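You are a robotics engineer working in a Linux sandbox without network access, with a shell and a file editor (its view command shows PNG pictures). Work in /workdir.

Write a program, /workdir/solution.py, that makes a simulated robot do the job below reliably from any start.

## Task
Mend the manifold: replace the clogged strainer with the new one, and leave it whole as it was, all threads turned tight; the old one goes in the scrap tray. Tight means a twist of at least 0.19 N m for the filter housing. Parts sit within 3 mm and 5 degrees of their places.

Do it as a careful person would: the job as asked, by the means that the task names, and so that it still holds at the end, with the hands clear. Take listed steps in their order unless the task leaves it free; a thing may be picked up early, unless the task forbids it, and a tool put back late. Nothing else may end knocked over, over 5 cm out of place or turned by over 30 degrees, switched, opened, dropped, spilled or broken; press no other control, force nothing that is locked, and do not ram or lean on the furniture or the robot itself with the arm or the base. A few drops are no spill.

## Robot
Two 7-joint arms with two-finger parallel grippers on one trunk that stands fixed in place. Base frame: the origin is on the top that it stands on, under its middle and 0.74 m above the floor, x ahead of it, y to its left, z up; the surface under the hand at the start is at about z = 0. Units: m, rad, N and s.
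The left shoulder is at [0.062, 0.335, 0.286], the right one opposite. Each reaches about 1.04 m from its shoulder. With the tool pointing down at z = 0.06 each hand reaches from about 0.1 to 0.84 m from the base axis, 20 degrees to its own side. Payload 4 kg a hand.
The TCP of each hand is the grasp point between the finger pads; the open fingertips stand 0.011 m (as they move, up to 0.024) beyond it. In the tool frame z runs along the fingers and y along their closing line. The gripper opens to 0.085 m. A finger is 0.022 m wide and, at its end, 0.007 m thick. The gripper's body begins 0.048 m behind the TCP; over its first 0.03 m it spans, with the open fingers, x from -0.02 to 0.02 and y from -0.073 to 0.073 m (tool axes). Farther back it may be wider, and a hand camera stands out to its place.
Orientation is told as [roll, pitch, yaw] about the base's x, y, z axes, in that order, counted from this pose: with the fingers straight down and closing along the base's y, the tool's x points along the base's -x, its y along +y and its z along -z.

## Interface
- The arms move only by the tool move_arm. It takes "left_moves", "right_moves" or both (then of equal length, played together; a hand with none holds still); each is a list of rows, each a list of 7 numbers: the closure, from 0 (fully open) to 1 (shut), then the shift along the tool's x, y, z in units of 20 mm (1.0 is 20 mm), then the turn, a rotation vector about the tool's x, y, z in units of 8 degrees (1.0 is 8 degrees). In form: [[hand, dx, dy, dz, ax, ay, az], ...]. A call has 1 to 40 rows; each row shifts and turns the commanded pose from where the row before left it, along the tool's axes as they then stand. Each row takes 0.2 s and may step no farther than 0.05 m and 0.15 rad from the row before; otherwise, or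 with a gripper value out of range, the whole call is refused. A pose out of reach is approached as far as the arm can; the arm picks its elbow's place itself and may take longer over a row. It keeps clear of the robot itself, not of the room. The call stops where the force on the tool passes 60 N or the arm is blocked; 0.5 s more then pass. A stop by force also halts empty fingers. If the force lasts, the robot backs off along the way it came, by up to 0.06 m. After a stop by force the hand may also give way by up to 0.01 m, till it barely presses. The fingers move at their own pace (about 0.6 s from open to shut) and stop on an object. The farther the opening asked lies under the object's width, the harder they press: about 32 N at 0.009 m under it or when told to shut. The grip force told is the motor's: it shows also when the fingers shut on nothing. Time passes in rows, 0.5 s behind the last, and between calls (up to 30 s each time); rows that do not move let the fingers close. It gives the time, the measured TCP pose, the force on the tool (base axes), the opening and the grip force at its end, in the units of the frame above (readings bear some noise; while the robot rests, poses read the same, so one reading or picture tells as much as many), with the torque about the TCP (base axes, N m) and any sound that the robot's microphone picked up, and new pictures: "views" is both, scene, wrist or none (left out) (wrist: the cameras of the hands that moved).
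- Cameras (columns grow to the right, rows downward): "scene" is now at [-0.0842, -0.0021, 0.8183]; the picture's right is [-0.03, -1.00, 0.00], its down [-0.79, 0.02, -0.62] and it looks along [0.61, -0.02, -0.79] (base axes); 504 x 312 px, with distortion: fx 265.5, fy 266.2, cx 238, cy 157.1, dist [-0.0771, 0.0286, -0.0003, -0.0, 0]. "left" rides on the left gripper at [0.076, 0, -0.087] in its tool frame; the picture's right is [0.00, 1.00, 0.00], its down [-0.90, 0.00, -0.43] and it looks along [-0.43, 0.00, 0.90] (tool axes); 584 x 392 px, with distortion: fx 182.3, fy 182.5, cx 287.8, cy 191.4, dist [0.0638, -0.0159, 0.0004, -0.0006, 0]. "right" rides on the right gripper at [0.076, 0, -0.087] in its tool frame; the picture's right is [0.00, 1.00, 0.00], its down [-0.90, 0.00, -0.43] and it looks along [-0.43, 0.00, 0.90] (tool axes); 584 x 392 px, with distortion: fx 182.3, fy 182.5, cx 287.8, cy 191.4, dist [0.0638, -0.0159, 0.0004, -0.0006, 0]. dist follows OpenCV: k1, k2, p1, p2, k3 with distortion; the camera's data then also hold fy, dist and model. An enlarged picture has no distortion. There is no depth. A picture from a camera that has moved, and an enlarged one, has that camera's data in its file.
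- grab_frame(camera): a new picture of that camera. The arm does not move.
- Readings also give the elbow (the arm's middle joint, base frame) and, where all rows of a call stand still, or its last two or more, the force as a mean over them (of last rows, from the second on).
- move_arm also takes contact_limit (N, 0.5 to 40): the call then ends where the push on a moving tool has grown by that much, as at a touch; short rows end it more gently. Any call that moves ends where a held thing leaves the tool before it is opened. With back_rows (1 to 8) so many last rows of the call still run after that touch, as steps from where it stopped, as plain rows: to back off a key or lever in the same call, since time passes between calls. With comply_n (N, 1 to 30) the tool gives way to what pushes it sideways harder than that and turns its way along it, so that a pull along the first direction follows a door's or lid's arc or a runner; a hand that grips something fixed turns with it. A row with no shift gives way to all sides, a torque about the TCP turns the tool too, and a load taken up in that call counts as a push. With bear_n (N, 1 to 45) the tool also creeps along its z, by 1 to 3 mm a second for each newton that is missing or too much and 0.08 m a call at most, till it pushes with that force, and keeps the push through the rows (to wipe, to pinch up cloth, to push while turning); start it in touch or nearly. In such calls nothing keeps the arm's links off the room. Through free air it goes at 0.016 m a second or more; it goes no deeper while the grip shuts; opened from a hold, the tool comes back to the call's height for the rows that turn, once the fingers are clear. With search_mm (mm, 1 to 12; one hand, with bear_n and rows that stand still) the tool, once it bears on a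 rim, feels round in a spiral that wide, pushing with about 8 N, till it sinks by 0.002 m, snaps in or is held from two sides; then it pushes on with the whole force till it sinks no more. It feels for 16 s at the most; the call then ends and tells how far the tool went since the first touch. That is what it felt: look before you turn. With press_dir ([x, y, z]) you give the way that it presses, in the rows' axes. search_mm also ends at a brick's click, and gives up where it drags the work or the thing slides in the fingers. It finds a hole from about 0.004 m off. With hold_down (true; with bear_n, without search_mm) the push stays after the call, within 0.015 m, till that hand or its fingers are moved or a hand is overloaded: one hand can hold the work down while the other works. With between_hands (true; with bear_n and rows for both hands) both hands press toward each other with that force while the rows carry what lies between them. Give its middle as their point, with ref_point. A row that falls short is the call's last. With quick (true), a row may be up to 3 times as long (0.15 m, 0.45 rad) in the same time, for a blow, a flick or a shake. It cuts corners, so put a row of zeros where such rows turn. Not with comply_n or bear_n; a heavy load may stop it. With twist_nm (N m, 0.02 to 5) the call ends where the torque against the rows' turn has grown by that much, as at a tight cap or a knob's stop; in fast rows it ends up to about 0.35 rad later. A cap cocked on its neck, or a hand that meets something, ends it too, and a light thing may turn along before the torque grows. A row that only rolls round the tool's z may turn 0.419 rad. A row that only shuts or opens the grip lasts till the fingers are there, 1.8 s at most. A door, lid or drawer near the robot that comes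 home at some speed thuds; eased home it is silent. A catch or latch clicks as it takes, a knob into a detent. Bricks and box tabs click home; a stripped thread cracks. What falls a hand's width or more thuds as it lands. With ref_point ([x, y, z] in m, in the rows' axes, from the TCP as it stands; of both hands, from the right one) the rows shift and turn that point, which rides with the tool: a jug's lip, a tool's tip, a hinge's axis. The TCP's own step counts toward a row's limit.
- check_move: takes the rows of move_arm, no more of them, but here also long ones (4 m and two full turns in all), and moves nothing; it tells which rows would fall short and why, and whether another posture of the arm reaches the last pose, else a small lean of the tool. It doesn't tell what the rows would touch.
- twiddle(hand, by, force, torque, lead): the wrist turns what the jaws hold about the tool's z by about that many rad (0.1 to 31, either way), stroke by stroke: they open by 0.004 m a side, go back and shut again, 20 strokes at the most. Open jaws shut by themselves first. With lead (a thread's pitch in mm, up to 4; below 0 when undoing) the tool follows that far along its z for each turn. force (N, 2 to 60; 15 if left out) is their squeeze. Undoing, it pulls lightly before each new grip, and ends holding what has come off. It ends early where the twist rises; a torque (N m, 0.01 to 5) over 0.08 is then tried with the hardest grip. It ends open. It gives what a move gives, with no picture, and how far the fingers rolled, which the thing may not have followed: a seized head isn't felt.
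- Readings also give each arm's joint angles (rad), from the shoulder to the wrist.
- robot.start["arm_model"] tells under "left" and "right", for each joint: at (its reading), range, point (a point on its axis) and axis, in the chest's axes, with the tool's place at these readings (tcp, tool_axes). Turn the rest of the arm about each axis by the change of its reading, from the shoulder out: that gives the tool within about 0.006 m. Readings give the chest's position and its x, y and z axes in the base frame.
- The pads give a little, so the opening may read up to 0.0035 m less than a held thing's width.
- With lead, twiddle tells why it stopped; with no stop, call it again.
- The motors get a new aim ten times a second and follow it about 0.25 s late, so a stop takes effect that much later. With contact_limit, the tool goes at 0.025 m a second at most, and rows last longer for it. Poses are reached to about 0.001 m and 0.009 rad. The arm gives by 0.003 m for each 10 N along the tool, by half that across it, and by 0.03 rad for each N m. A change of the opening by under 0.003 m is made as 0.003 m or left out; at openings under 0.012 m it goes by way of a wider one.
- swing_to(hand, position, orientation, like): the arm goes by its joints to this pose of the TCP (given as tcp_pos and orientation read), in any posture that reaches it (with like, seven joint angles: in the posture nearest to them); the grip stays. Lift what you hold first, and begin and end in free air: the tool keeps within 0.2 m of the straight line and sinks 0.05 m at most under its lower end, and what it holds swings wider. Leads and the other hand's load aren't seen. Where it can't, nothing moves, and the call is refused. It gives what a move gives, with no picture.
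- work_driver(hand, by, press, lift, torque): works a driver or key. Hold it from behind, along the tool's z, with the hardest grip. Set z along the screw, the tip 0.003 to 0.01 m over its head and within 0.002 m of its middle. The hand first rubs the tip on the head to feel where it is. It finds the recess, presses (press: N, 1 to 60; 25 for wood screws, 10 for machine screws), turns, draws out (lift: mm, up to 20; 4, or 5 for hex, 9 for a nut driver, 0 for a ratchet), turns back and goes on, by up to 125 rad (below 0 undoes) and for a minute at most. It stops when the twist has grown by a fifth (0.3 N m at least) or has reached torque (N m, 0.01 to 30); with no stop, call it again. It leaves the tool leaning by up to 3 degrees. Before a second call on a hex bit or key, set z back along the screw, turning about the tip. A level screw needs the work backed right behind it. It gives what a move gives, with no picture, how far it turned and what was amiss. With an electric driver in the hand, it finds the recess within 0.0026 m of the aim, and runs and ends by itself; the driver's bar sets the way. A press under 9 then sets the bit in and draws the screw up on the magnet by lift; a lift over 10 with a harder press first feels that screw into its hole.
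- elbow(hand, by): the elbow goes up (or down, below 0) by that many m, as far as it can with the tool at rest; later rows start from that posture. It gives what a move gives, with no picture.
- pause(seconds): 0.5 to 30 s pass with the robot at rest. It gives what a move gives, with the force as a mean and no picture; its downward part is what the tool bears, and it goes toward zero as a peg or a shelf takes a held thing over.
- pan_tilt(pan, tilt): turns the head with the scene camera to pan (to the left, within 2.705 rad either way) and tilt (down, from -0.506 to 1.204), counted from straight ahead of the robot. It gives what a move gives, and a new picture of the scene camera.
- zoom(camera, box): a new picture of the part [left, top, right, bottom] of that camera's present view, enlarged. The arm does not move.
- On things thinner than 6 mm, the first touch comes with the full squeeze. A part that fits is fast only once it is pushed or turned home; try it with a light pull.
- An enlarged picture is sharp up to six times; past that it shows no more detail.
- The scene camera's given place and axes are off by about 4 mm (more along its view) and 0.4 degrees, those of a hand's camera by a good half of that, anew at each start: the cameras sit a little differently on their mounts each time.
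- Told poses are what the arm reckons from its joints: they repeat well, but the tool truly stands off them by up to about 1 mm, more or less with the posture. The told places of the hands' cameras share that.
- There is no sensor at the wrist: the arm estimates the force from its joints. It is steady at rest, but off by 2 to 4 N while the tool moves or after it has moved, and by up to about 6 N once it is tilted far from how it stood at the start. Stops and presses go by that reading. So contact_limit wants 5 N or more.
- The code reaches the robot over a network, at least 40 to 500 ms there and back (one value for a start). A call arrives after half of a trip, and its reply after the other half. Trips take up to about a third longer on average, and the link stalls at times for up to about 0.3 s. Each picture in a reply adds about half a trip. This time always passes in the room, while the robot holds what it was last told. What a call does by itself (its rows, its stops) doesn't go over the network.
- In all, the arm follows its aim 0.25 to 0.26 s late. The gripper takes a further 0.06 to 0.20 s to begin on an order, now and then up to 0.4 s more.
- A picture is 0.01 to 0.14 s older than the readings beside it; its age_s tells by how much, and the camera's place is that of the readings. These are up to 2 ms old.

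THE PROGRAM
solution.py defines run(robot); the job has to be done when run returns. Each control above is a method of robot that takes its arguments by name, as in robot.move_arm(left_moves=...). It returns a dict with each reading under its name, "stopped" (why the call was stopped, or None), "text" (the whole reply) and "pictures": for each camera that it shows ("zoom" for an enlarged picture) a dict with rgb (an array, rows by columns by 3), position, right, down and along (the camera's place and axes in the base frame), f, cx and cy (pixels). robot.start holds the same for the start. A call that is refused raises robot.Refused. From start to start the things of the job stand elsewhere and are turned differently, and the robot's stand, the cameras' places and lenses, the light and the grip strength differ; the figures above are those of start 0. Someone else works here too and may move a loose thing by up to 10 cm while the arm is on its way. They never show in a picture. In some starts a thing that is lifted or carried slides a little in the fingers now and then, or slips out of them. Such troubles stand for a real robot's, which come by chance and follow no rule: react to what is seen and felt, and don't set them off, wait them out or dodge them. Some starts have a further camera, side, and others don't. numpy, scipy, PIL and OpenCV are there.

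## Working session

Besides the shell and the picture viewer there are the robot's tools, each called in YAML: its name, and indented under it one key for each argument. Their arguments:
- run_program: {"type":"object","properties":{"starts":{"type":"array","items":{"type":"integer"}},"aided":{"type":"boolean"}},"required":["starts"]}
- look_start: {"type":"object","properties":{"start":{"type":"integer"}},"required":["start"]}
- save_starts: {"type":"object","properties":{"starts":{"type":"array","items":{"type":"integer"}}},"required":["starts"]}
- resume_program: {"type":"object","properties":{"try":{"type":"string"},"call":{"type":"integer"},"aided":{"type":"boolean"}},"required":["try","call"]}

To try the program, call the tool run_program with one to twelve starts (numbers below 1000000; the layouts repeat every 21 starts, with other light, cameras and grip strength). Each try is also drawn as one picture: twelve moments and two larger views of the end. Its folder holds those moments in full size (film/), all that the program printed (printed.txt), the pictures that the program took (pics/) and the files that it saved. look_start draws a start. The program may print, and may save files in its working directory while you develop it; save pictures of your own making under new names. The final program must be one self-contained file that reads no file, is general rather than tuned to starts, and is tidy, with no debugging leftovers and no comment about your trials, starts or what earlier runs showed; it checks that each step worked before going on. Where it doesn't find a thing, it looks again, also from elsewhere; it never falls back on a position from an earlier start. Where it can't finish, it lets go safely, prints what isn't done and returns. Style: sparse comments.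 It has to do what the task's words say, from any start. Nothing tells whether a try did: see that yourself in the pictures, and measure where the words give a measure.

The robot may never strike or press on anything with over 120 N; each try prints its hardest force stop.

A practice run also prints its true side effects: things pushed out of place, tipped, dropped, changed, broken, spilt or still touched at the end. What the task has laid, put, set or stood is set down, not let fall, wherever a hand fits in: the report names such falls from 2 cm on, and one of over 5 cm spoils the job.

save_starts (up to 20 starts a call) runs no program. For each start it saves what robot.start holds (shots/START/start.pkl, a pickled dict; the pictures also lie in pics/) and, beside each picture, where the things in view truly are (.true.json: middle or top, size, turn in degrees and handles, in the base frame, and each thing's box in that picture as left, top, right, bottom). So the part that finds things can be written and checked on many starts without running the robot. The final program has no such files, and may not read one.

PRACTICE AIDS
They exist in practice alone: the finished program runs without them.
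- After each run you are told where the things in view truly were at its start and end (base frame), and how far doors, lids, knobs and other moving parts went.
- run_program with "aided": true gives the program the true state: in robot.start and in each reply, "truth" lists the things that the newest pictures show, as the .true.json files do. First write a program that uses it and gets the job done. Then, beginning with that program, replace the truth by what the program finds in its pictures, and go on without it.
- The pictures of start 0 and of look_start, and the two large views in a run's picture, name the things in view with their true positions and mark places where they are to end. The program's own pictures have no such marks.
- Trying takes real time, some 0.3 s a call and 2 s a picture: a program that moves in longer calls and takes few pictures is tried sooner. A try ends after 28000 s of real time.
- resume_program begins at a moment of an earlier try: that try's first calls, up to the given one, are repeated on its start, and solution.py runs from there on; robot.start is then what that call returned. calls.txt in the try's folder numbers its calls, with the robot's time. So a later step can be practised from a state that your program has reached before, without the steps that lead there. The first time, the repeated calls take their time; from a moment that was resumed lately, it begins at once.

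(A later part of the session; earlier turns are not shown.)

```bash
cd /workdir; sed -n 1,420p dev/main.py
```

```text
"""Mend the manifold: swap the clogged strainer for the new one and close the filter up tight.

Things are found by colour in the hand cameras and measured by fitting their outlines to edges.
Each step looks, acts and checks; a part that got away is found again, stood up and used.
"""
from contextlib import suppress

import cv2
import numpy as np
from scipy.ndimage import map_coordinates
from scipy.optimize import least_squares
from scipy.spatial.transform import Rotation

UP = np.array([0.0, 0.0, 1.0])
TOOL_DOWN = np.diag([-1.0, 1.0, -1.0])

# Heights of the work (m).
BOARD_Z = 0.018
TRAY_FLOOR_Z = 0.022
PLATE_Z = 0.026
PEG_Z = 0.032
TRAY_RIM_Z = 0.048
BLOCK_Z = 0.066
THREAD_START_Z = 0.075
BOSS_Z = 0.080
STRAINER_TOP_Z = 0.135
POST_Z = 0.146
STACK_TOP_Z = 0.152
THREAD_LEAD = 0.003 / (2 * np.pi)

FULL_OPENING = 0.0852
TRAVEL_Z = 0.22
LEAFLET_X = 0.30
LEAFLET_AXES = Rotation.from_euler('y', -0.46).as_matrix()
LOOKOUTS = [(0.50, 0.11), (0.44, 0.27), (0.60, 0.04), (0.60, 0.27)]
LEAN = np.radians(55)
LEAN_HEADING = np.radians(75)
TIGHT_NM = 0.25
GRID = np.stack(np.meshgrid(np.arange(0.25, 0.8, 0.002), np.arange(-0.45, 0.45, 0.002), indexing='ij'), -1)


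class Mishap(Exception):
    """A step went wrong and can be tried again."""


class Crowded(Mishap):
    def __init__(self, part):
        super().__init__(f'there is no room to handle the {part.name}')
        self.part = part


class Unfinished(Exception):
    """A step can't be done."""


# ---------------------------------------------------------------- geometry

def length(v):
    return float(np.linalg.norm(v))


def unit(v):
    return np.asarray(v, float) / length(v)


def wrap(angle):
    return (angle + np.pi) % (2 * np.pi) - np.pi


def ramp(x, zero, one):
    return np.clip((x - zero) / (one - zero), 0, 1)


def at(point, z):
    return np.array([point[0], point[1], z])


def spin(vector):
    return cv2.Rodrigues(np.asarray(vector, float))[0]


def level_towards(heading):
    return np.array([np.cos(heading), np.sin(heading), 0.0])


def heading_of(v):
    return np.arctan2(v[1], v[0])


def frame_along(axis):
    x = unit(np.cross([0, 1, 0] if abs(axis[1]) < 0.9 else [1, 0, 0], axis))
    return np.column_stack([x, np.cross(axis, x), axis])


def tool_axes(angles):
    return Rotation.from_euler('xyz', angles).as_matrix() @ TOOL_DOWN


def box(xs, ys, zs):
    return np.array([[x, y, z] for x in xs for y in ys for z in zs], float)


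def turned(profile, n=72):
    a = np.linspace(0, 2 * np.pi, n, endpoint=False)
    return np.vstack([np.c_[r * np.cos(a), r * np.sin(a), np.full(n, z)] for r, z in profile])


def lookout(point):
    return np.clip(point[:2], (LEAFLET_X + 0.1, -0.42), (0.66, 0.42))


def fingertip(opening):
    """How far the fingertips reach beyond the TCP."""
    return 0.024 - 2.5 * (opening - 0.013) ** 2


def finger_points(opening, side):
    inner, tip = opening / 2, fingertip(opening)
    pad = np.linspace(-0.011, 0.011, 5)
    return np.vstack([box(pad, (inner, inner + 0.0075), (tip, tip - 0.007)),
                      box(pad, (inner, inner + 0.018), (tip - 0.014, tip - 0.026, tip - 0.038)),
                      box((-0.02, 0, 0.02), (inner + 0.015, inner + 0.035), (-0.035, -0.048))]) * [1, side, 1]


WRIST_POINTS = np.vstack([box((-0.02, 0, 0.02), np.linspace(-0.03, 0.03, 5), (-0.048,)),
                          box((0.055, 0.075, 0.097), np.linspace(-0.05, 0.05, 7), (-0.076, -0.11)),
                          turned([(0.048, -z) for z in np.arange(0.08, 0.32, 0.03)], 12)])


def hand_points(opening):
    return np.vstack([finger_points(opening, 1), finger_points(opening, -1), WRIST_POINTS])


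def gap(points, solids, floor=-np.inf):
    """Least distance of the points from the floor and from (centre, axes, half sizes, is round) solids."""
    gaps = [points[:, 2].min() - floor]
    for centre, axes, half, is_round in solids:
        local = np.abs((points - centre) @ axes)
        if is_round:
            local = np.c_[np.hypot(local[:, 0], local[:, 1]), np.zeros(len(local)), local[:, 2]]
        beyond = local - half
        gaps.append((np.linalg.norm(np.maximum(beyond, 0), axis=1) + np.minimum(beyond.max(1), 0)).min())
    return min(gaps)


# ---------------------------------------------------------------- seeing

# Arguments: the logarithms of red/green, blue/green and green, each less the board's.
COLOURS = {
    'red': lambda r, b, g: ramp(r + 0.7 * b, 0.05, 0.6) * ramp(r, -0.05, 0.1),
    'blue': lambda r, b, g: ramp(b, 0.05, 0.95),
    'teal': lambda r, b, g: ramp(r, -0.28, -0.42) * ramp(b, 0.7, 0.55),
    'yellow': lambda r, b, g: ramp(b, -0.35, -0.65),
    'black': lambda r, b, g: (np.interp(g, (-0.9, -0.3, 0.2), (1, 0.75, 0)) * ramp(b, -0.1, 0.22) * ramp(b, 0.7, 0.55)
                              * ramp(r, -0.45, -0.33) * ramp(r, 0.3, 0.1)),
    'beige': lambda r, b, g: ramp(b, 0.02, 0.18) * ramp(b, 0.44, 0.32) * ramp(r, -0.02, -0.12) * ramp(g, -0.8, -0.4),
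}


class Shape:
    """A coloured solid with the area it covers from above; place and attitude are as last seen."""

    def __init__(self, name, colour, points, area):
        self.name, self.colour, self.points, self.area = name, colour, points, area
        self.size = np.linalg.norm(points, axis=1).max()
        self.centre, self.axes = None, np.eye(3)

    def onto_surface(self, points):
        return points


class Part(Shape):
    """A loose part turned from a (radius, height) profile. The fingers reach down it by its bite."""

    def __init__(self, name, colour, profile, bite, seat_z, reversible=False):
        self.radii, self.heights = np.transpose(profile)
        self.radius, self.half = self.radii.max(), self.heights.max()
        super().__init__(name, colour, turned(profile), 4 * self.radius * self.half)
        self.bite, self.seat_z, self.reversible = bite, seat_z, reversible
        self.blocked = []  # places where handling it has not worked since it was last set down

    def onto_surface(self, points):
        points[:, :2] *= (np.interp(points[:, 2], self.heights, self.radii) / np.hypot(*points[:, :2].T))[:, None]
        return points

    def put(self, centre, axis):
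        self.centre, self.axes = np.array(centre, float), frame_along(axis)

    @property
    def axis(self):
        return self.axes[:, 2]

    @property
    def standing(self):
        return self.axis[2] > 0.85

    def extent(self, axis, way=UP):
        along = min(abs(axis @ way), 1)
        return self.half * along + self.radius * np.sqrt(1 - along ** 2)

    @property
    def foot(self):
        return self.centre[2] - self.extent(self.axis)


class View:
    """An undistorted picture with its camera's place."""

    def __init__(self, picture, board, mount_error):
        self.rgb = cv2.GaussianBlur(picture['rgb'].astype(np.float32), (0, 0), 1.0)
        self.f, self.middle = picture['f'], np.array([picture['cx'], picture['cy']])
        self.told = np.array(picture['position']), np.column_stack([picture[k] for k in ('right', 'down', 'along')])
        self.correct(mount_error)
        log = np.log(self.rgb + 6)
        tones = np.dstack([log[..., 0] - log[..., 1], log[..., 2] - log[..., 1], log[..., 1]])
        self.board = np.median(tones.reshape(-1, 3), 0) if board is None else board
        self.tones = tones - self.board
        self.clear = np.ones(self.rgb.shape[:2], np.float32)
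        self.likenesses = {}

    def correct(self, error):
        place, axes = self.told
        self.place, self.axes = place + axes @ error[:3], axes @ spin(error[3:])

    def project(self, points):
        p = (np.atleast_2d(points) - self.place) @ self.axes
        return self.middle + self.f * p[:, :2] / np.maximum(p[:, 2:], 0.005)

    def ray(self, pixel):
        return unit(self.axes @ np.append((pixel - self.middle) / self.f, 1))

    def on_level(self, pixel, z):
        ray = self.ray(pixel)
        return self.place + ray * (z - self.place[2]) / min(ray[2], -1e-3)

    def likeness(self, colour):
        if colour not in self.likenesses:
            self.likenesses[colour] = COLOURS[colour](*np.moveaxis(self.tones, 2, 0)).astype(np.float32)
        return self.likenesses[colour]

    def silhouette(self, points):
        hull = cv2.convexHull(np.clip(self.project(points), -5000, 5000).round().astype(np.int32))
        return cv2.fillConvexPoly(np.zeros(self.clear.shape, np.uint8), hull, 1) > 0

    def hide(self, points):
        self.clear[self.silhouette(points)] = 0

    def patches(self, shape, z, sieves=(0.05, 0.12, 0.12), level=0.62):
        """Patches that could be the shape at height z, likeliest first, as (point, outline, mask)."""
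        mask = (self.likeness(shape.colour) * self.clear > level).astype(np.uint8)
        width = np.sqrt(min(shape.area, 0.004)) * self.f / abs(self.place[2] - z)
        for step, share in zip((cv2.MORPH_OPEN, cv2.MORPH_CLOSE, cv2.MORPH_OPEN), sieves):
            kernel = cv2.getStructuringElement(cv2.MORPH_ELLIPSE, (2 * int(min(share * width, 30)) + 1,) * 2)
            mask = cv2.morphologyEx(mask, step, kernel)
        found = []
        for contour in cv2.findContours(mask, cv2.RETR_EXTERNAL, cv2.CHAIN_APPROX_SIMPLE)[0]:
            hull = cv2.convexHull(contour)
            outline = np.float32([self.on_level(pixel, z)[:2] for pixel in hull[:, 0]])
            share = cv2.contourArea(outline) / shape.area
            if 0.25 < share < 3.5:
                patch = cv2.fillConvexPoly(np.zeros_like(mask), hull, 1) > 0
                point = self.on_level(np.mean(np.nonzero(patch), 1)[::-1], z)
                found.append((abs(np.log(share)), point, outline, patch))
        return [patch[1:] for patch in sorted(found, key=lambda patch: patch[0])]

    def nearest_patch(self, shape, point, levels=(0.62, 0.42)):
        found = [(length(patch[0] - point) + 0.04 * rank, patch) for rank, level in enumerate(levels)
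                 for patch in self.patches(shape, point[2], level=level)]
        return min(found, key=lambda entry: entry[0])[1] if found else None

    def bare_board(self):
        """Which cells of the grid show nothing but the board."""
        cells = np.c_[GRID.reshape(-1, 2), np.full(GRID[..., 0].size, BOARD_Z)]
        pixels = self.project(cells).reshape(GRID.shape).astype(np.float32)
        tones, clear = (cv2.remap(image, pixels, None, cv2.INTER_LINEAR) for image in (self.tones, self.clear))
        detail = np.abs(cv2.GaussianBlur(tones, (0, 0), 1) - cv2.GaussianBlur(tones, (0, 0), 3)).sum(2)
        return (clear > 0.99) & (detail < 0.05) & (abs(tones[..., 0]) < 0.15) & (abs(tones[..., 1] + 0.065) < 0.135)

    def shows_bore(self, centre, axis, radius):
        """Whether the end face at that place has a hole in its middle."""
        def shade(radii):
            ring = centre + turned([(r * radius, 0) for r in radii], 24) @ frame_along(axis).T
            return map_coordinates(np.log(self.rgb.sum(2) + 18), self.project(ring).T[::-1], order=1)
        return np.median(shade((0.68, 0.78))) - np.percentile(shade((0.1, 0.25, 0.4)), 20) > 0.25

    def edges(self, shape, axes, centre, reach, count=140):
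        """Pairs points of the shape's outline with the picture's edges within reach (pixels) of them."""
        pixels = self.project(centre + shape.points @ axes.T)
        ring = cv2.convexHull(pixels.astype(np.float32), returnPoints=False)[:, 0]
        ring = np.append(ring, ring[0])
        sides = np.diff(pixels[ring], axis=0)
        lengths = np.linalg.norm(sides, axis=1) + 1e-9
        ends = np.cumsum(lengths)
        marks = (np.arange(count) + 0.5) * ends[-1] / count
        i = np.searchsorted(ends, marks)
        back = ((ends[i] - marks) / lengths[i])[:, None]
        points = shape.onto_surface(shape.points[ring[i]] * back + shape.points[ring[i + 1]] * (1 - back))
        normals = sides[i] @ [[0, -1], [1, 0]] / lengths[i, None]
        pixels = self.project(centre + points @ axes.T)

        band = 4
        steps = np.arange(-reach - band, reach + band + 1)
        lines = (pixels[:, None] + steps[:, None] * normals[:, None]).transpose(2, 0, 1)[::-1]
        like, clear = (np.lib.stride_tricks.sliding_window_view(map_coordinates(image, lines, order=1), 2 * band + 1, 1)
                       for image in (self.likeness(shape.colour), self.clear))
        colours = np.sqrt([map_coordinates(self.rgb[..., k], lines, order=1) for k in range(3)])
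        seen = clear.min(2) > 0.99
        fall = (like[..., :band - 1].mean(2) - like[..., band + 2:].mean(2)) * seen
        score = np.maximum(fall, 0) * np.linalg.norm(np.gradient(colours, axis=2), axis=0)[:, band:-band]
        best, row = score.argmax(1), np.arange(count)
        near = np.clip(best[:, None] + [-1, 0, 1], 0, 2 * reach)
        weights = score[row[:, None], near] ** 4 + 1e-12
        offsets = (near * weights).sum(1) / weights.sum(1) - reach
        found = fall[row, best] > 0.12
        return points[found], (pixels + offsets[:, None] * normals)[found], normals[found], seen[:, reach].sum()


def refine(model, spread, reaches=(32, 18, 10, 6, 5)):
    """Fits outlines to edges. model(x) yields (view, shape, axes, centre); spread is how far x may stray.

    Returns x and the share of the visible outline that lies on an edge.
    """
    spread = np.asarray(spread, float)
    x = np.zeros(len(spread))
    for reach in reaches:
        marks = [view.edges(shape, axes, centre, reach) for view, shape, axes, centre in model(x * spread)]

        def errors(x):
            gaps = [((view.project(centre + points @ axes.T) - found) * normals).sum(1)
                    for (view, _, axes, centre), (points, found, normals, _) in zip(model(x * spread), marks)]
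            return np.concatenate(gaps + [2 * x])

        def loss(squares):
            # Stray edge points count for little; straying from the start counts in full.
            rho = np.array([np.log1p(squares), 1 / (1 + squares), -1 / (1 + squares) ** 2])
            rho[:, -len(x):] = squares[-len(x):], np.ones(len(x)), np.zeros(len(x))
            return rho

        fit = least_squares(errors, x, loss=loss, f_scale=reach / 5, max_nfev=15)
        x = fit.x
    hits = np.sum(np.abs(fit.fun[:-len(x)]) < 2.5)
    return x * spread, hits / max(sum(mark[3] for mark in marks), 50 * len(marks))


def fit_pose(views, shape, axes, centre, shift, turn, frame=np.eye(3)):
    """Refines a pose, which may shift and turn by about so much along and about the frame's axes."""
    def pose(x):
        return spin(frame @ x[3:]) @ axes, centre + frame @ x[:3]

    x, quality = refine(lambda x: [(view, shape, *pose(x)) for view in views], [*shift, *turn])
    return *pose(x), quality


def any_pose(views, patches, part):
    """Tries the part in all attitudes where the lines of sight to its patches meet."""
    across = [np.eye(3) - np.outer(*[unit(patch[0] - view.place)] * 2) for view, patch in zip(views, patches)]
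    centre = np.linalg.solve(sum(across), sum(a @ view.place for a, view in zip(across, views)))

    def overlap(axis):
        masks = [view.silhouette(centre + part.points @ frame_along(axis).T) & (view.clear > 0) for view in views]
        return sum((mask & patch[2]).sum() / (mask | patch[2]).sum() for mask, patch in zip(masks, patches))

    lying = [level_towards(heading) for heading in np.arange(0, 3.1, 0.17)]
    leaning = [np.sin(lean) * level_towards(heading) + np.cos(lean) * UP
               for lean in (0.4, 0.8, 1.2) for heading in np.arange(0, 6.2, 0.52)]
    guesses = [(UP, 0), (UP, 0.3 * part.half)]
    guesses += [(axis, 0) for group in (lying, leaning) for axis in sorted(group, key=overlap)[-2:]]
    fits = [fit_pose(views, part, frame_along(axis * way), centre - sink * UP, [0.01] * 3, [0.3, 0.3, 0], frame_along(axis))
            for axis, sink in guesses for way in ((1,) if part.reversible else (1, -1))]
    return max(fits, key=lambda fit: fit[2])


# ---------------------------------------------------------------- moving

class Link:
    """Calls the robot and keeps its latest readings and the sounds it heard."""

    def __init__(self, robot):
        self.robot, self.readings, self.sounds = robot, dict(robot.start), ''

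    def __call__(self, control, **arguments):
        try:
            reply = getattr(self.robot, control)(**arguments)
        except self.robot.Refused as refusal:
            raise Mishap(f'{control} was refused: {refusal}')
        self.readings.update(reply)
        self.sounds += str(reply.get('heard') or '')
        return reply


class Hand:
    def __init__(self, link, name):
        self.link, self.name = link, name
        self.side = 1 if name == 'left' else -1
        self.closure, self.part = 0.0, None
        self.aim, self.aim_angles = self.pos, self.angles
        self.camera = link.readings['pictures'][name]
        self.camera_place = self.axes.T @ (self.camera['position'] - self.pos)
        self.camera_axes = self.axes.T @ np.column_stack([self.camera[k] for k in ('right', 'down', 'along')])
        self.mount_error, self.board = np.zeros(6), None
        self.load_axes = self.load_centre = self.load_width = None

    def read(self, key):
        return self.link.readings[f'{self.name}_{key}']

    @property
    def pos(self):
        return np.array(self.read('tcp_pos'))

    @property
    def angles(self):
        """Roll, pitch and yaw, the yaw counted on through the wrist's whole range."""
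        roll, pitch, yaw = self.read('orientation')
        rough = self.side * (2.4 - self.read('joint angles')[6])
        return np.array([roll, pitch, rough + wrap(yaw - rough)])

    @property
    def axes(self):
        return tool_axes(self.angles)
```

```bash
cd /workdir; sed -n 420,860p dev/main.py
```

```text
    @property
    def opening(self):
        return self.read('gripper_width')

    @property
    def bite(self):
        """How far the fingers reach down the held part."""
        return fingertip(self.opening) - self.load_centre[2] + self.part.extent(self.load_axes[:, 2])

    def angles_of(self, axes):
        """The angles of these tool axes, with the yaw in the wrist's range, or None."""
        roll, pitch, yaw = Rotation.from_matrix(axes @ TOOL_DOWN).as_euler('xyz')
        yaw = 2.2 * self.side + wrap(yaw - 2.2 * self.side)
        return np.array([roll, pitch, yaw]) if -0.45 < yaw * self.side < 4.8 else None

    def reaches(self, point):
        return length(point[:2] - [0.062, 0.335 * self.side]) < 0.71 and point[1] * self.side > -0.14

    def play(self, rows, **options):
        for i in range(0, len(rows), 40):
            moves = [[self.closure, *map(float, row)] for row in rows[i:i + 40]]
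            stopped = self.link('move_arm', **{self.name + '_moves': moves}, **options)['stopped']
            if stopped:
                break
        if stopped or length(self.pos - self.aim) > 0.0015 or length(self.angles - self.aim_angles) > 0.02:
            self.aim, self.aim_angles = self.pos, self.angles
        if self.part and (self.opening < self.load_width - 0.007 or 'left the tool' in str(stopped)):
            part, self.part = self.part, None
            raise Mishap(f'the {part.name} slipped out of the fingers')
        if self.part:
            self.follow_load()
        return stopped

    def glide(self, pos, angles, step=0.03, turn=0.14, **options):
        """Heads straight for a pose and tells whether it was stopped."""
        shift, swing = pos - self.aim, angles - self.aim_angles
        n = int(max(length(shift) / step, np.abs(swing).sum() / turn)) + 1
        frames = [tool_axes(self.aim_angles + swing * i / n) for i in range(n + 1)]
        rows = [[*(a.T @ shift / n / 0.02), *(Rotation.from_matrix(a.T @ b).as_rotvec() / np.radians(8))]
                for a, b in zip(frames, frames[1:])]
        self.aim, self.aim_angles = pos, angles
        return bool(self.play(rows + [[0] * 6], **options))

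    def move(self, pos=None, angles=None, step=0.03, turn=0.14):
        pos = self.aim if pos is None else np.array(pos, float)
        angles = self.aim_angles if angles is None else np.array(angles, float)
        for slack in (0.003, 0.01):
            if self.glide(pos, angles, step, turn):
                break
            if length(self.pos - pos) < slack and length(self.angles - angles) < 10 * slack:
                return
        raise Mishap(f'the {self.name} hand did not get to its place')

    def feel(self, pos, force=6, step=0.003):
        """Heads for a place and tells whether it met something. A stop counts once it repeats."""
        last = self.pos
        for attempt in range(8):
            if not self.glide(pos, self.aim_angles, step, contact_limit=force):
                return False
            if attempt and length(self.pos - last) < 0.001:
                break
            last = self.pos
        return True

    def screw(self, angle, turn=0.14, **options):
        return self.glide(self.aim + UP * THREAD_LEAD * angle, self.aim_angles + UP * angle, turn=turn, **options)

    def tug(self, rise=0.003):
        """Pulls lightly and tells whether the held part came along; if not, it slackens again."""
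        before = self.pos[2]
        self.glide(self.aim + UP * rise, self.aim_angles, 0.001)
        if self.pos[2] > before + 0.55 * rise:
            return True
        self.glide(self.aim - UP * rise, self.aim_angles, 0.001)
        return False

    def settle(self, error, within=0.0006):
        """Nudges the hand until error() is as small as the arm can make it."""
        for _ in range(4):
            if length(error()) < within:
                break
            self.move(self.aim + error())

    def jaws(self, opening):
        self.closure = float(np.clip(1 - opening / FULL_OPENING, 0, 1))
        self.play([[0] * 6])

    def clamp(self, part, width):
        self.jaws(0)
        if abs(self.opening - width) > 0.006:
            raise Mishap(f'the fingers missed the {part.name}')
        self.part, self.load_width = part, self.opening
        self.hold(part.centre, part.axis)

    def hold(self, centre, axis):
        """Notes how the part sits in the hand; the pads centre it and square it up."""
        axis = self.axes.T @ axis
        self.load_centre = self.axes.T @ (centre - self.pos) * [1, 0, 1]
        self.load_axes = frame_along(unit(axis * ([1, 0, 1] if abs(axis[1]) < 0.7 else [0, 1, 0])))
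        self.follow_load()

    def follow_load(self):
        self.part.centre, self.part.axes = self.pos + self.axes @ self.load_centre, self.axes @ self.load_axes

    def let_go(self, margin=0.022):
        self.part = None
        self.jaws(self.load_width + margin)

    def withdraw(self):
        if self.aim[2] < TRAVEL_Z - 0.005:
            if self.axes[2, 2] > -0.99:
                self.move(self.aim - self.axes[:, 2] * 0.055, step=0.012)
            self.move(at(self.aim, max(TRAVEL_Z, self.aim[2])), step=0.02)

    def hover(self, point, z=TRAVEL_Z, yaw=0.0):
        self.withdraw()
        if length(at(point, z) - self.aim) > 0.003 or length(UP * yaw - self.aim_angles) > 0.03:
            self.move(at(point, z), UP * yaw)

    def park(self):
        self.hover((0.47, 0.36 * self.side), 0.3)

    def look(self, point, radius):
        """An enlarged picture of what lies within the radius of a point, with the fingers masked."""
        height, width = self.camera['rgb'].shape[:2]
        seen = self.camera_axes.T @ (self.axes.T @ (point - self.pos) - self.camera_place)
        depth = max(seen[2], 0.03)
        half = np.clip(self.camera['f'] * radius / depth / height, 0.07, 0.5) * np.array([width, height])
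        middle = [self.camera['cx'], self.camera['cy']] + self.camera['f'] * seen[:2] / depth
        middle = np.clip(middle, half, [width, height] - half)
        reply = self.link('zoom', camera=self.name, box=[int(v) for v in (*(middle - half), *(middle + half))])
        view = View(reply['pictures']['zoom'], self.board, self.mount_error)
        for side in (1, -1):
            fingers = finger_points(self.opening - 0.0006, side) * [1.1, 1, 1] + 0.001 * UP
            view.hide(self.pos + fingers @ self.axes.T)
        return view


# ---------------------------------------------------------------- the job

class Job:
    def __init__(self, robot):
        self.link = Link(robot)
        self.hands = [Hand(self.link, 'left'), Hand(self.link, 'right')]
        strainer = [(0.0128, -0.0275), (0.0128, -0.019), (0.0124, -0.0189),
                    (0.0124, 0.0189), (0.0128, 0.019), (0.0128, 0.0275)]
        housing = [(0.0235, -0.0477), (0.0235, -0.003), (0.0242, -0.002), (0.0242, 0.044), (0.0214, 0.048)]
        retainer = [(0.012, -0.008), (0.012, 0.0064), (0.0108, 0.008)]
        self.housing = Part('housing', 'black', housing, 0.041, BLOCK_Z)
        self.retainer = Part('retainer', 'red', retainer, 0.0135, STRAINER_TOP_Z)
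        self.old = Part('clogged strainer', 'beige', strainer, 0.025, BOSS_Z, reversible=True)
        self.new = Part('new strainer', 'blue', strainer, 0.025, BOSS_Z, reversible=True)
        self.parts = [self.housing, self.retainer, self.old, self.new]
        self.plate = Shape('manifold', 'teal', box((-0.0545, 0.0545), (-0.075, 0.075), (-0.001, -0.0003)), 0.0165)
        self.tray = Shape('scrap tray', 'yellow', box((-0.05, 0.05), (-0.065, 0.065), (-0.004, 0)), 0.013)
        self.room = None

    # ---- finding things

    def use(self, hand):
        for other in self.hands:
            if other is not hand:
                other.park()
        return hand

    def hand_for(self, point):
        """The hand on that side; at the manifold, the one on the tray's side."""
        near_tray = np.sign(self.tray.centre[1] - self.plate.centre[1]) if self.tray.centre is not None else -1
        return self.use(self.hands[0] if point[1] - self.plate.centre[1] + 0.025 * near_tray > 0 else self.hands[1])

    def overviews(self, hands):
        for x, y in LOOKOUTS:
            for hand in hands:
                self.use(hand).hover((x, y * hand.side), 0.32)
                yield hand, hand.look(at(hand.pos, BOARD_Z), 0.27)

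    def sight(self, view, shape, z):
        """Finds the plate or the tray, both oblong, from scratch."""
        for point, outline, mask in view.patches(shape, z, (0.025, 0.25)):
            whole = mask[1:-1, 1:-1].sum() == mask.sum()
            if whole and point[0] > LEAFLET_X and 0.5 < cv2.contourArea(outline) / shape.area < 1.8:
                middle, sides, degrees = cv2.minAreaRect(outline)
                yaw = wrap(2 * np.radians(degrees + 90 * (sides[0] > sides[1]))) / 2
                shape.axes, shape.centre = spin(UP * yaw), at(middle, z)
                return True
        return False

    def survey(self):
        bare = np.zeros(GRID.shape[:2], bool)
        for hand in self.hands:
            for _, view in self.overviews([hand]):
                bare |= view.bare_board()
                if self.sight(view, self.plate, PLATE_Z):
                    hand.board = view.board
                    if self.calibrate(hand):
                        break
            else:
                raise Unfinished('the manifold was not found')
        self.room = cv2.distanceTransform(bare.astype(np.uint8), cv2.DIST_L2, 5) * 0.002
        for part in (self.housing, self.retainer, self.old):
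            part.put(at(self.plate.centre, part.seat_z + part.half), UP)
        self.find_tray()
        self.locate(self.new)

    def calibrate(self, hand):
        """Learns how the camera sits on the hand from views of the manifold from opposite sides."""
        views = []

        def model(x):
            axes, centre = spin(UP * x[8]) @ self.plate.axes, self.plate.centre + at(x[6:], 0)
            for view in views:
                view.correct(x[:6])
                yield view, self.plate, axes, centre
                yield view, self.housing, np.eye(3), at(centre, BLOCK_Z + self.housing.half)

        for z, turn in ((0.29, 0), (0.21, 0), (0.21, 1), (0.29, 1)):
            hand.hover(self.plate.centre, z, turn * np.pi * hand.side)
            views.append(hand.look(at(self.plate.centre, 0.105), 0.078))
            x, quality = refine(model, [0.003] * 3 + [0.005] * 3 + [0.01, 0.01, 0.1])
            if quality < 0.5:
                hand.mount_error = np.zeros(6)
                return False
            hand.mount_error = x[:6]
            self.plate.axes, self.plate.centre = spin(UP * x[8]) @ self.plate.axes, self.plate.centre + at(x[6:], 0)
        return True

    def find_tray(self):
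        if not any(self.sight(view, self.tray, TRAY_RIM_Z) for _, view in self.overviews(self.hands[::-1])):
            raise Unfinished('the scrap tray was not found')

    def track_manifold(self, hand):
        plate, view = self.plate, hand.look(self.plate.centre, 0.075)

        def model(x):
            # The plate's rounded edges make it look wider or narrower with the light.
            yield view, plate, spin(UP * x[2]) @ plate.axes * [1, 1 + x[3], 1], plate.centre + at(x, 0)

        x, quality = refine(model, (0.005, 0.005, 0.05, 0.01))
        if quality < 0.45:
            raise Mishap('the manifold is not in clear view')
        plate.axes, plate.centre = spin(UP * x[2]) @ plate.axes, plate.centre + at(x, 0)

    def confirm(self, hand, part, rise=0.0):
        """Refines the part's place from where the hand is, if it is about as expected."""
        view = hand.look(part.centre, part.size + 0.012)
        axes, centre, quality = fit_pose([view], part, part.axes, part.centre,
                                         (0.01, 0.01, rise), (0, 0, 0 if part.standing else 0.2))
        if quality < (0.6 if part.standing and part is not self.old else 0.42) or length(centre - part.centre) > 0.015:
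            return False
        part.axes, part.centre = axes, centre
        return True

    def study(self, part, guess):
        """Measures the whole pose of the part near a point, from two sides."""
        hand = self.hand_for(guess)
        views, patches = [], []
        for dx, dy in ((0, 0.05), (0.03, -0.05)):
            hand.hover(lookout(guess + [dx, dy, 0]))
            patch = self.part_patch(hand.look(guess, 0.13), part, guess)
            if patch:
                guess = patch[0]
                view = hand.look(guess, 1.5 * max(part.size, np.linalg.norm(patch[1] - guess[:2], axis=1).max()))
                patch = self.part_patch(view, part, guess)
            if not patch:
                return False
            views.append(view)
            patches.append(patch)
        axes, centre, quality = any_pose(views, patches, part)
        cores = [view.nearest_patch(part, guess, (0.8,)) for view in views]
        if quality < 0.8 and all(cores):
            axes, centre, quality = max((axes, centre, quality), any_pose(views, cores, part), key=lambda fit: fit[2])
        axis = axes[:, 2]
        foot = centre[2] - part.extent(axis)
        if quality < (0.5 if part is self.old else 0.55) or foot < -0.006:
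            return False
        if abs(axis[2]) > 0.85 and part is not self.housing:
            axis = axis * np.sign(axis[2])
            if part is self.retainer and all(v.shows_bore(centre + axis * part.half, axis, part.radius) for v in views):
                axis = -axis
        # With nothing near to lean on, it stands or lies flat on the board.
        in_the_open = self.room_at(centre)[0] > part.size and abs(foot - BOARD_Z) < 0.008
        flat = unit(axis * (UP if abs(axis[2]) > 0.7 else 1 - UP))
        part.put(centre, flat if in_the_open or flat @ axis > 0.9988 else axis)
        levels = [0, BOARD_Z, TRAY_FLOOR_Z, PLATE_Z, BLOCK_Z, THREAD_START_Z, BOSS_Z, STRAINER_TOP_Z]
        rest = BOARD_Z if in_the_open else min(levels, key=lambda z: abs(z - part.foot))
        if in_the_open or abs(rest - part.foot) < 0.003:
            part.centre[2] += rest - part.foot
        return True

    def part_patch(self, view, part, guess):
        if part is self.old and not self.near_post(guess, 0.045):
            view.hide(self.plate.centre + box((-0.03, 0.03), (-0.05, 0.05), (0, BLOCK_Z - PLATE_Z)) @ self.plate.axes.T)
        return view.nearest_patch(part, guess)

    def near_post(self, point, within=0.012):
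        return length((point - self.plate.centre)[:2]) < within

    def on_post(self, part):
        return part.centre is not None and self.near_post(part.centre) and part.foot > BLOCK_Z - 0.005

    def seen_at(self, part, centre, axis):
        hand = self.hand_for(centre)
        hand.hover(lookout(centre - [0.01, 0, 0]))
        part.put(centre, axis)
        return self.confirm(hand, part)

    def locate(self, part):
        """Looks for the part where it was last, then around there, then all over the table."""
        low = BOARD_Z + part.radius
        if part.centre is not None:
            last = part.centre
            seated = at(self.plate.centre, part.seat_z + part.half)
            if self.near_post(last) and part is not self.housing and self.seen_at(part, seated, UP):
                return
            if self.study(part, at(last, seated[2] if self.near_post(last) else low)):
                return
        tried = []
        for _, view in self.overviews(self.hands if part.centre is None or part.centre[1] > 0 else self.hands[::-1]):
            for point, _, _ in view.patches(part, low)[:5]:
                within = LEAFLET_X - 0.06 < point[0] < 0.70 and abs(point[1]) < 0.40
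                if within and sum(length(point - other) < 0.02 for other in tried) < 2:
                    tried.append(point)
                    if self.study(part, point):
                        return
        part.centre = None
        raise Unfinished(f'the {part.name} was not found')

    # ---- room to work in

    def solids(self, but):
        def block(shape, x, y, half, top, is_round=False):
            return at(shape.centre + shape.axes @ [x, y, 0], top / 2), shape.axes, [*half, top / 2], is_round

        plate, tray = self.plate, self.tray
        solids = [block(plate, 0, 0, (0.066, 0.086), PLATE_Z), block(plate, 0, 0, (0.03, 0.05), BLOCK_Z),
                  block(plate, 0, 0, (0.011, 0.075), 0.057), block(plate, 0.03, 0, (0.014, 0.017), 0.063),
                  block(plate, 0, 0, (0.0185, 0.0185), BOSS_Z, True), block(plate, 0, 0, (0.006, 0.006), POST_Z, True),
                  block(tray, 0, 0, (0.05, 0.065), TRAY_FLOOR_Z)]
        for way in (1, -1):
            solids += [block(tray, way * 0.047, 0, (0.003, 0.065), TRAY_RIM_Z),
                       block(tray, 0, way * 0.062, (0.05, 0.003), TRAY_RIM_Z)]
            solids += [block(plate, x, way * 0.062, (0.008, 0.008), PEG_Z, True) for x in (-0.042, 0.042)]
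        # The leaflet leans back from its foot, and is behind whatever has rolled towards it.
        parts, face = [part for part in self.parts if part.centre is not None], LEAFLET_AXES[:, 0]
        front = min(LEAFLET_X * face[0], *(part.centre @ face - part.extent(part.axis, face) - 0.007 for part in parts))
        solids.append((LEAFLET_AXES @ [front - 0.1, 0, 0.03], LEAFLET_AXES, [0.1, 0.27, 0.17], False))
        return solids + [(part.centre, part.axes, [part.radius, part.radius, part.half], True)
                         for part in parts if part is not but]

    def room_at(self, points):
        return map_coordinates(self.room, ((np.atleast_2d(points)[:, :2] - GRID[0, 0]) / 0.002).T, order=1)

    def free_spots(self, hand, part, near):
        """Bare spots of the board in the hand's reach, the roomy and near ones first."""
        spots = GRID[::5, ::5].reshape(-1, 2)
        room = self.room_at(spots)
        for other in self.parts:
            if other is not part and other.centre is not None:
                room = np.minimum(room, np.linalg.norm(spots - other.centre[:2], axis=1) - other.size)
        beyond = np.abs((spots - self.tray.centre[:2]) @ self.tray.axes[:2, :2]) - [0.05, 0.065]
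        room = np.minimum(room, beyond.max(1))
        for spot in part.blocked:
            room = np.minimum(room, np.linalg.norm(spots - spot[:2], axis=1) + 0.01)
        other_side = (spots[:, 1] - self.plate.centre[1]) * np.sign(near[1] - self.plate.centre[1]) < 0.03
        order = np.argsort(0.12 * np.linalg.norm(spots - near[:2], axis=1) - np.minimum(room, 0.07) + other_side)
        spots = [spots[i] for i in order if room[i] > 0.04 and hand.reaches(spots[i])]
        if not spots:
            raise Unfinished(f'there is no room to set the {part.name} down')
        return spots

    # ---- handling parts

    def grips(self, hand, part):
        """Ways to take the part from above, as (cost, TCP, tool axes, width between the fingers)."""
        across = 2 * part.radius

        def grip(cost, point, bite, closing, approach, width):
            approach = unit(approach - closing * (approach @ closing))
            axes = np.column_stack([np.cross(closing, approach), closing, approach])
            return cost, point + approach * (bite - fingertip(width)), axes, width

        if abs(part.axis[2]) > 0.85:
            up = part.axis * np.sign(part.axis[2])
            for yaw in np.arange(0, 4.8, np.pi / 8):
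                closing = unit(np.cross(up, level_towards(yaw * hand.side)))
                for share in (1, 0.6):
                    yield grip(yaw / 5 + 8 * (1 - share), part.centre + up * part.half, part.bite * share, closing, -up, across)
            return
        flat = level_towards(heading_of(part.axis))
        for way in (1, -1):
            for bite in (0.75 * part.radius, 0.45 * part.radius, 0.003, 0, -0.15 * part.radius):
                cost = 2 - 2.5 * bite / part.radius + 600 * max(0.003 - bite, 0)
                for roll in np.arange(-4, 5) * 0.14:
                    for along in (0, 0.5, -0.5):
                        yield grip(cost + 3 * abs(roll) + 3 * abs(along), part.centre + part.axis * along * part.half, bite,
                                   spin(part.axis * roll) @ np.cross(UP, flat) * way, -UP, across)
                if part.half < 0.03 and abs(part.axis[2]) < 0.3:
                    for aside in (0, 0.006, -0.006):
                        yield grip(cost + 1.5 + 80 * abs(aside), part.centre + np.cross(UP, flat) * aside, bite,
                                   part.axis * way, -UP, 2 * part.half)

    def leaning_grip(self, part, centre, axis, heading):
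        """The grip from which a quarter turn brings the part's near end up."""
        flat = level_towards(heading)
        half, height = part.extent(axis, flat), 2 * part.extent(axis)
        axes = tool_axes([0, LEAN, heading])
        # One corner of the fingertips clears the board now, the other one after the turn.
        forward, rise = max(0.001 - half, half - 0.045), max(0.003, height - 0.045)
        tips = centre + flat * (forward + 0.011 * np.cos(LEAN)) + UP * (rise - height / 2 + 0.011 * np.sin(LEAN))
        return tips - axes[:, 2] * fingertip(2 * part.radius), axes, 2 * part.radius

    def can_tip(self, hand, part, centre, axis, heading):
        if not (abs(wrap(heading - hand.side * LEAN_HEADING)) < 0.33 and hand.reaches(centre)
                and (centre[1] - self.plate.centre[1]) * hand.side > 0 and self.room_at(centre)[0] > 0.035):
            return False
        tcp, axes, width = self.leaning_grip(part, centre, axis, heading)
        points, solids = hand_points(width + 0.02) + (tcp - centre) @ axes, self.solids(part)
        after = at(centre, BOARD_Z + part.extent(axis, level_towards(heading)))
        return (gap(centre + points @ axes.T, solids) > 0.008
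                and gap(after + points @ tool_axes([0, LEAN - np.pi / 2, heading]).T, solids) > 0.008)

    def best_grip(self, hand, part):
        solids, best = self.solids(part), (np.inf,)
        board = at(self.plate.centre - self.plate.axes[:, 0] * 0.04, 0), self.plate.axes, [0.17, 0.35, BOARD_Z], False
        for cost, tcp, axes, width in sorted(self.grips(hand, part), key=lambda grip: grip[0]):
            angles = hand.angles_of(axes)
            if angles is None or cost > best[0]:
                continue
            cost += 0.1 * abs(angles[2]) + 4 * sum(length(tcp - spot) < 0.008 for spot in part.blocked)
            for margin in (0.026, 0.016, 0.008, 0.005):
                points = tcp + np.vstack([hand_points(width + margin), hand_points(width)]) @ axes.T
                clear = gap(np.vstack([points - axes[:, 2] * back for back in (0, 0.02, 0.04)]), solids)
                low = points[points[:, 2] < PEG_Z + 0.002]
                cluttered = len(low) > 0 and self.room_at(low).min() < 0.002
                total = cost + 60 * (0.026 - margin) + cluttered + np.interp(clear, (-0.003, 0.0005, 0.004), (12, 1.5, 0))
                if clear > -0.003 and gap(points, [board], 0) > 0.001 and total < best[0]:
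                    best = total, tcp, axes, width, margin
        if len(best) == 1:
            raise Crowded(part)
        return best[1:]
```

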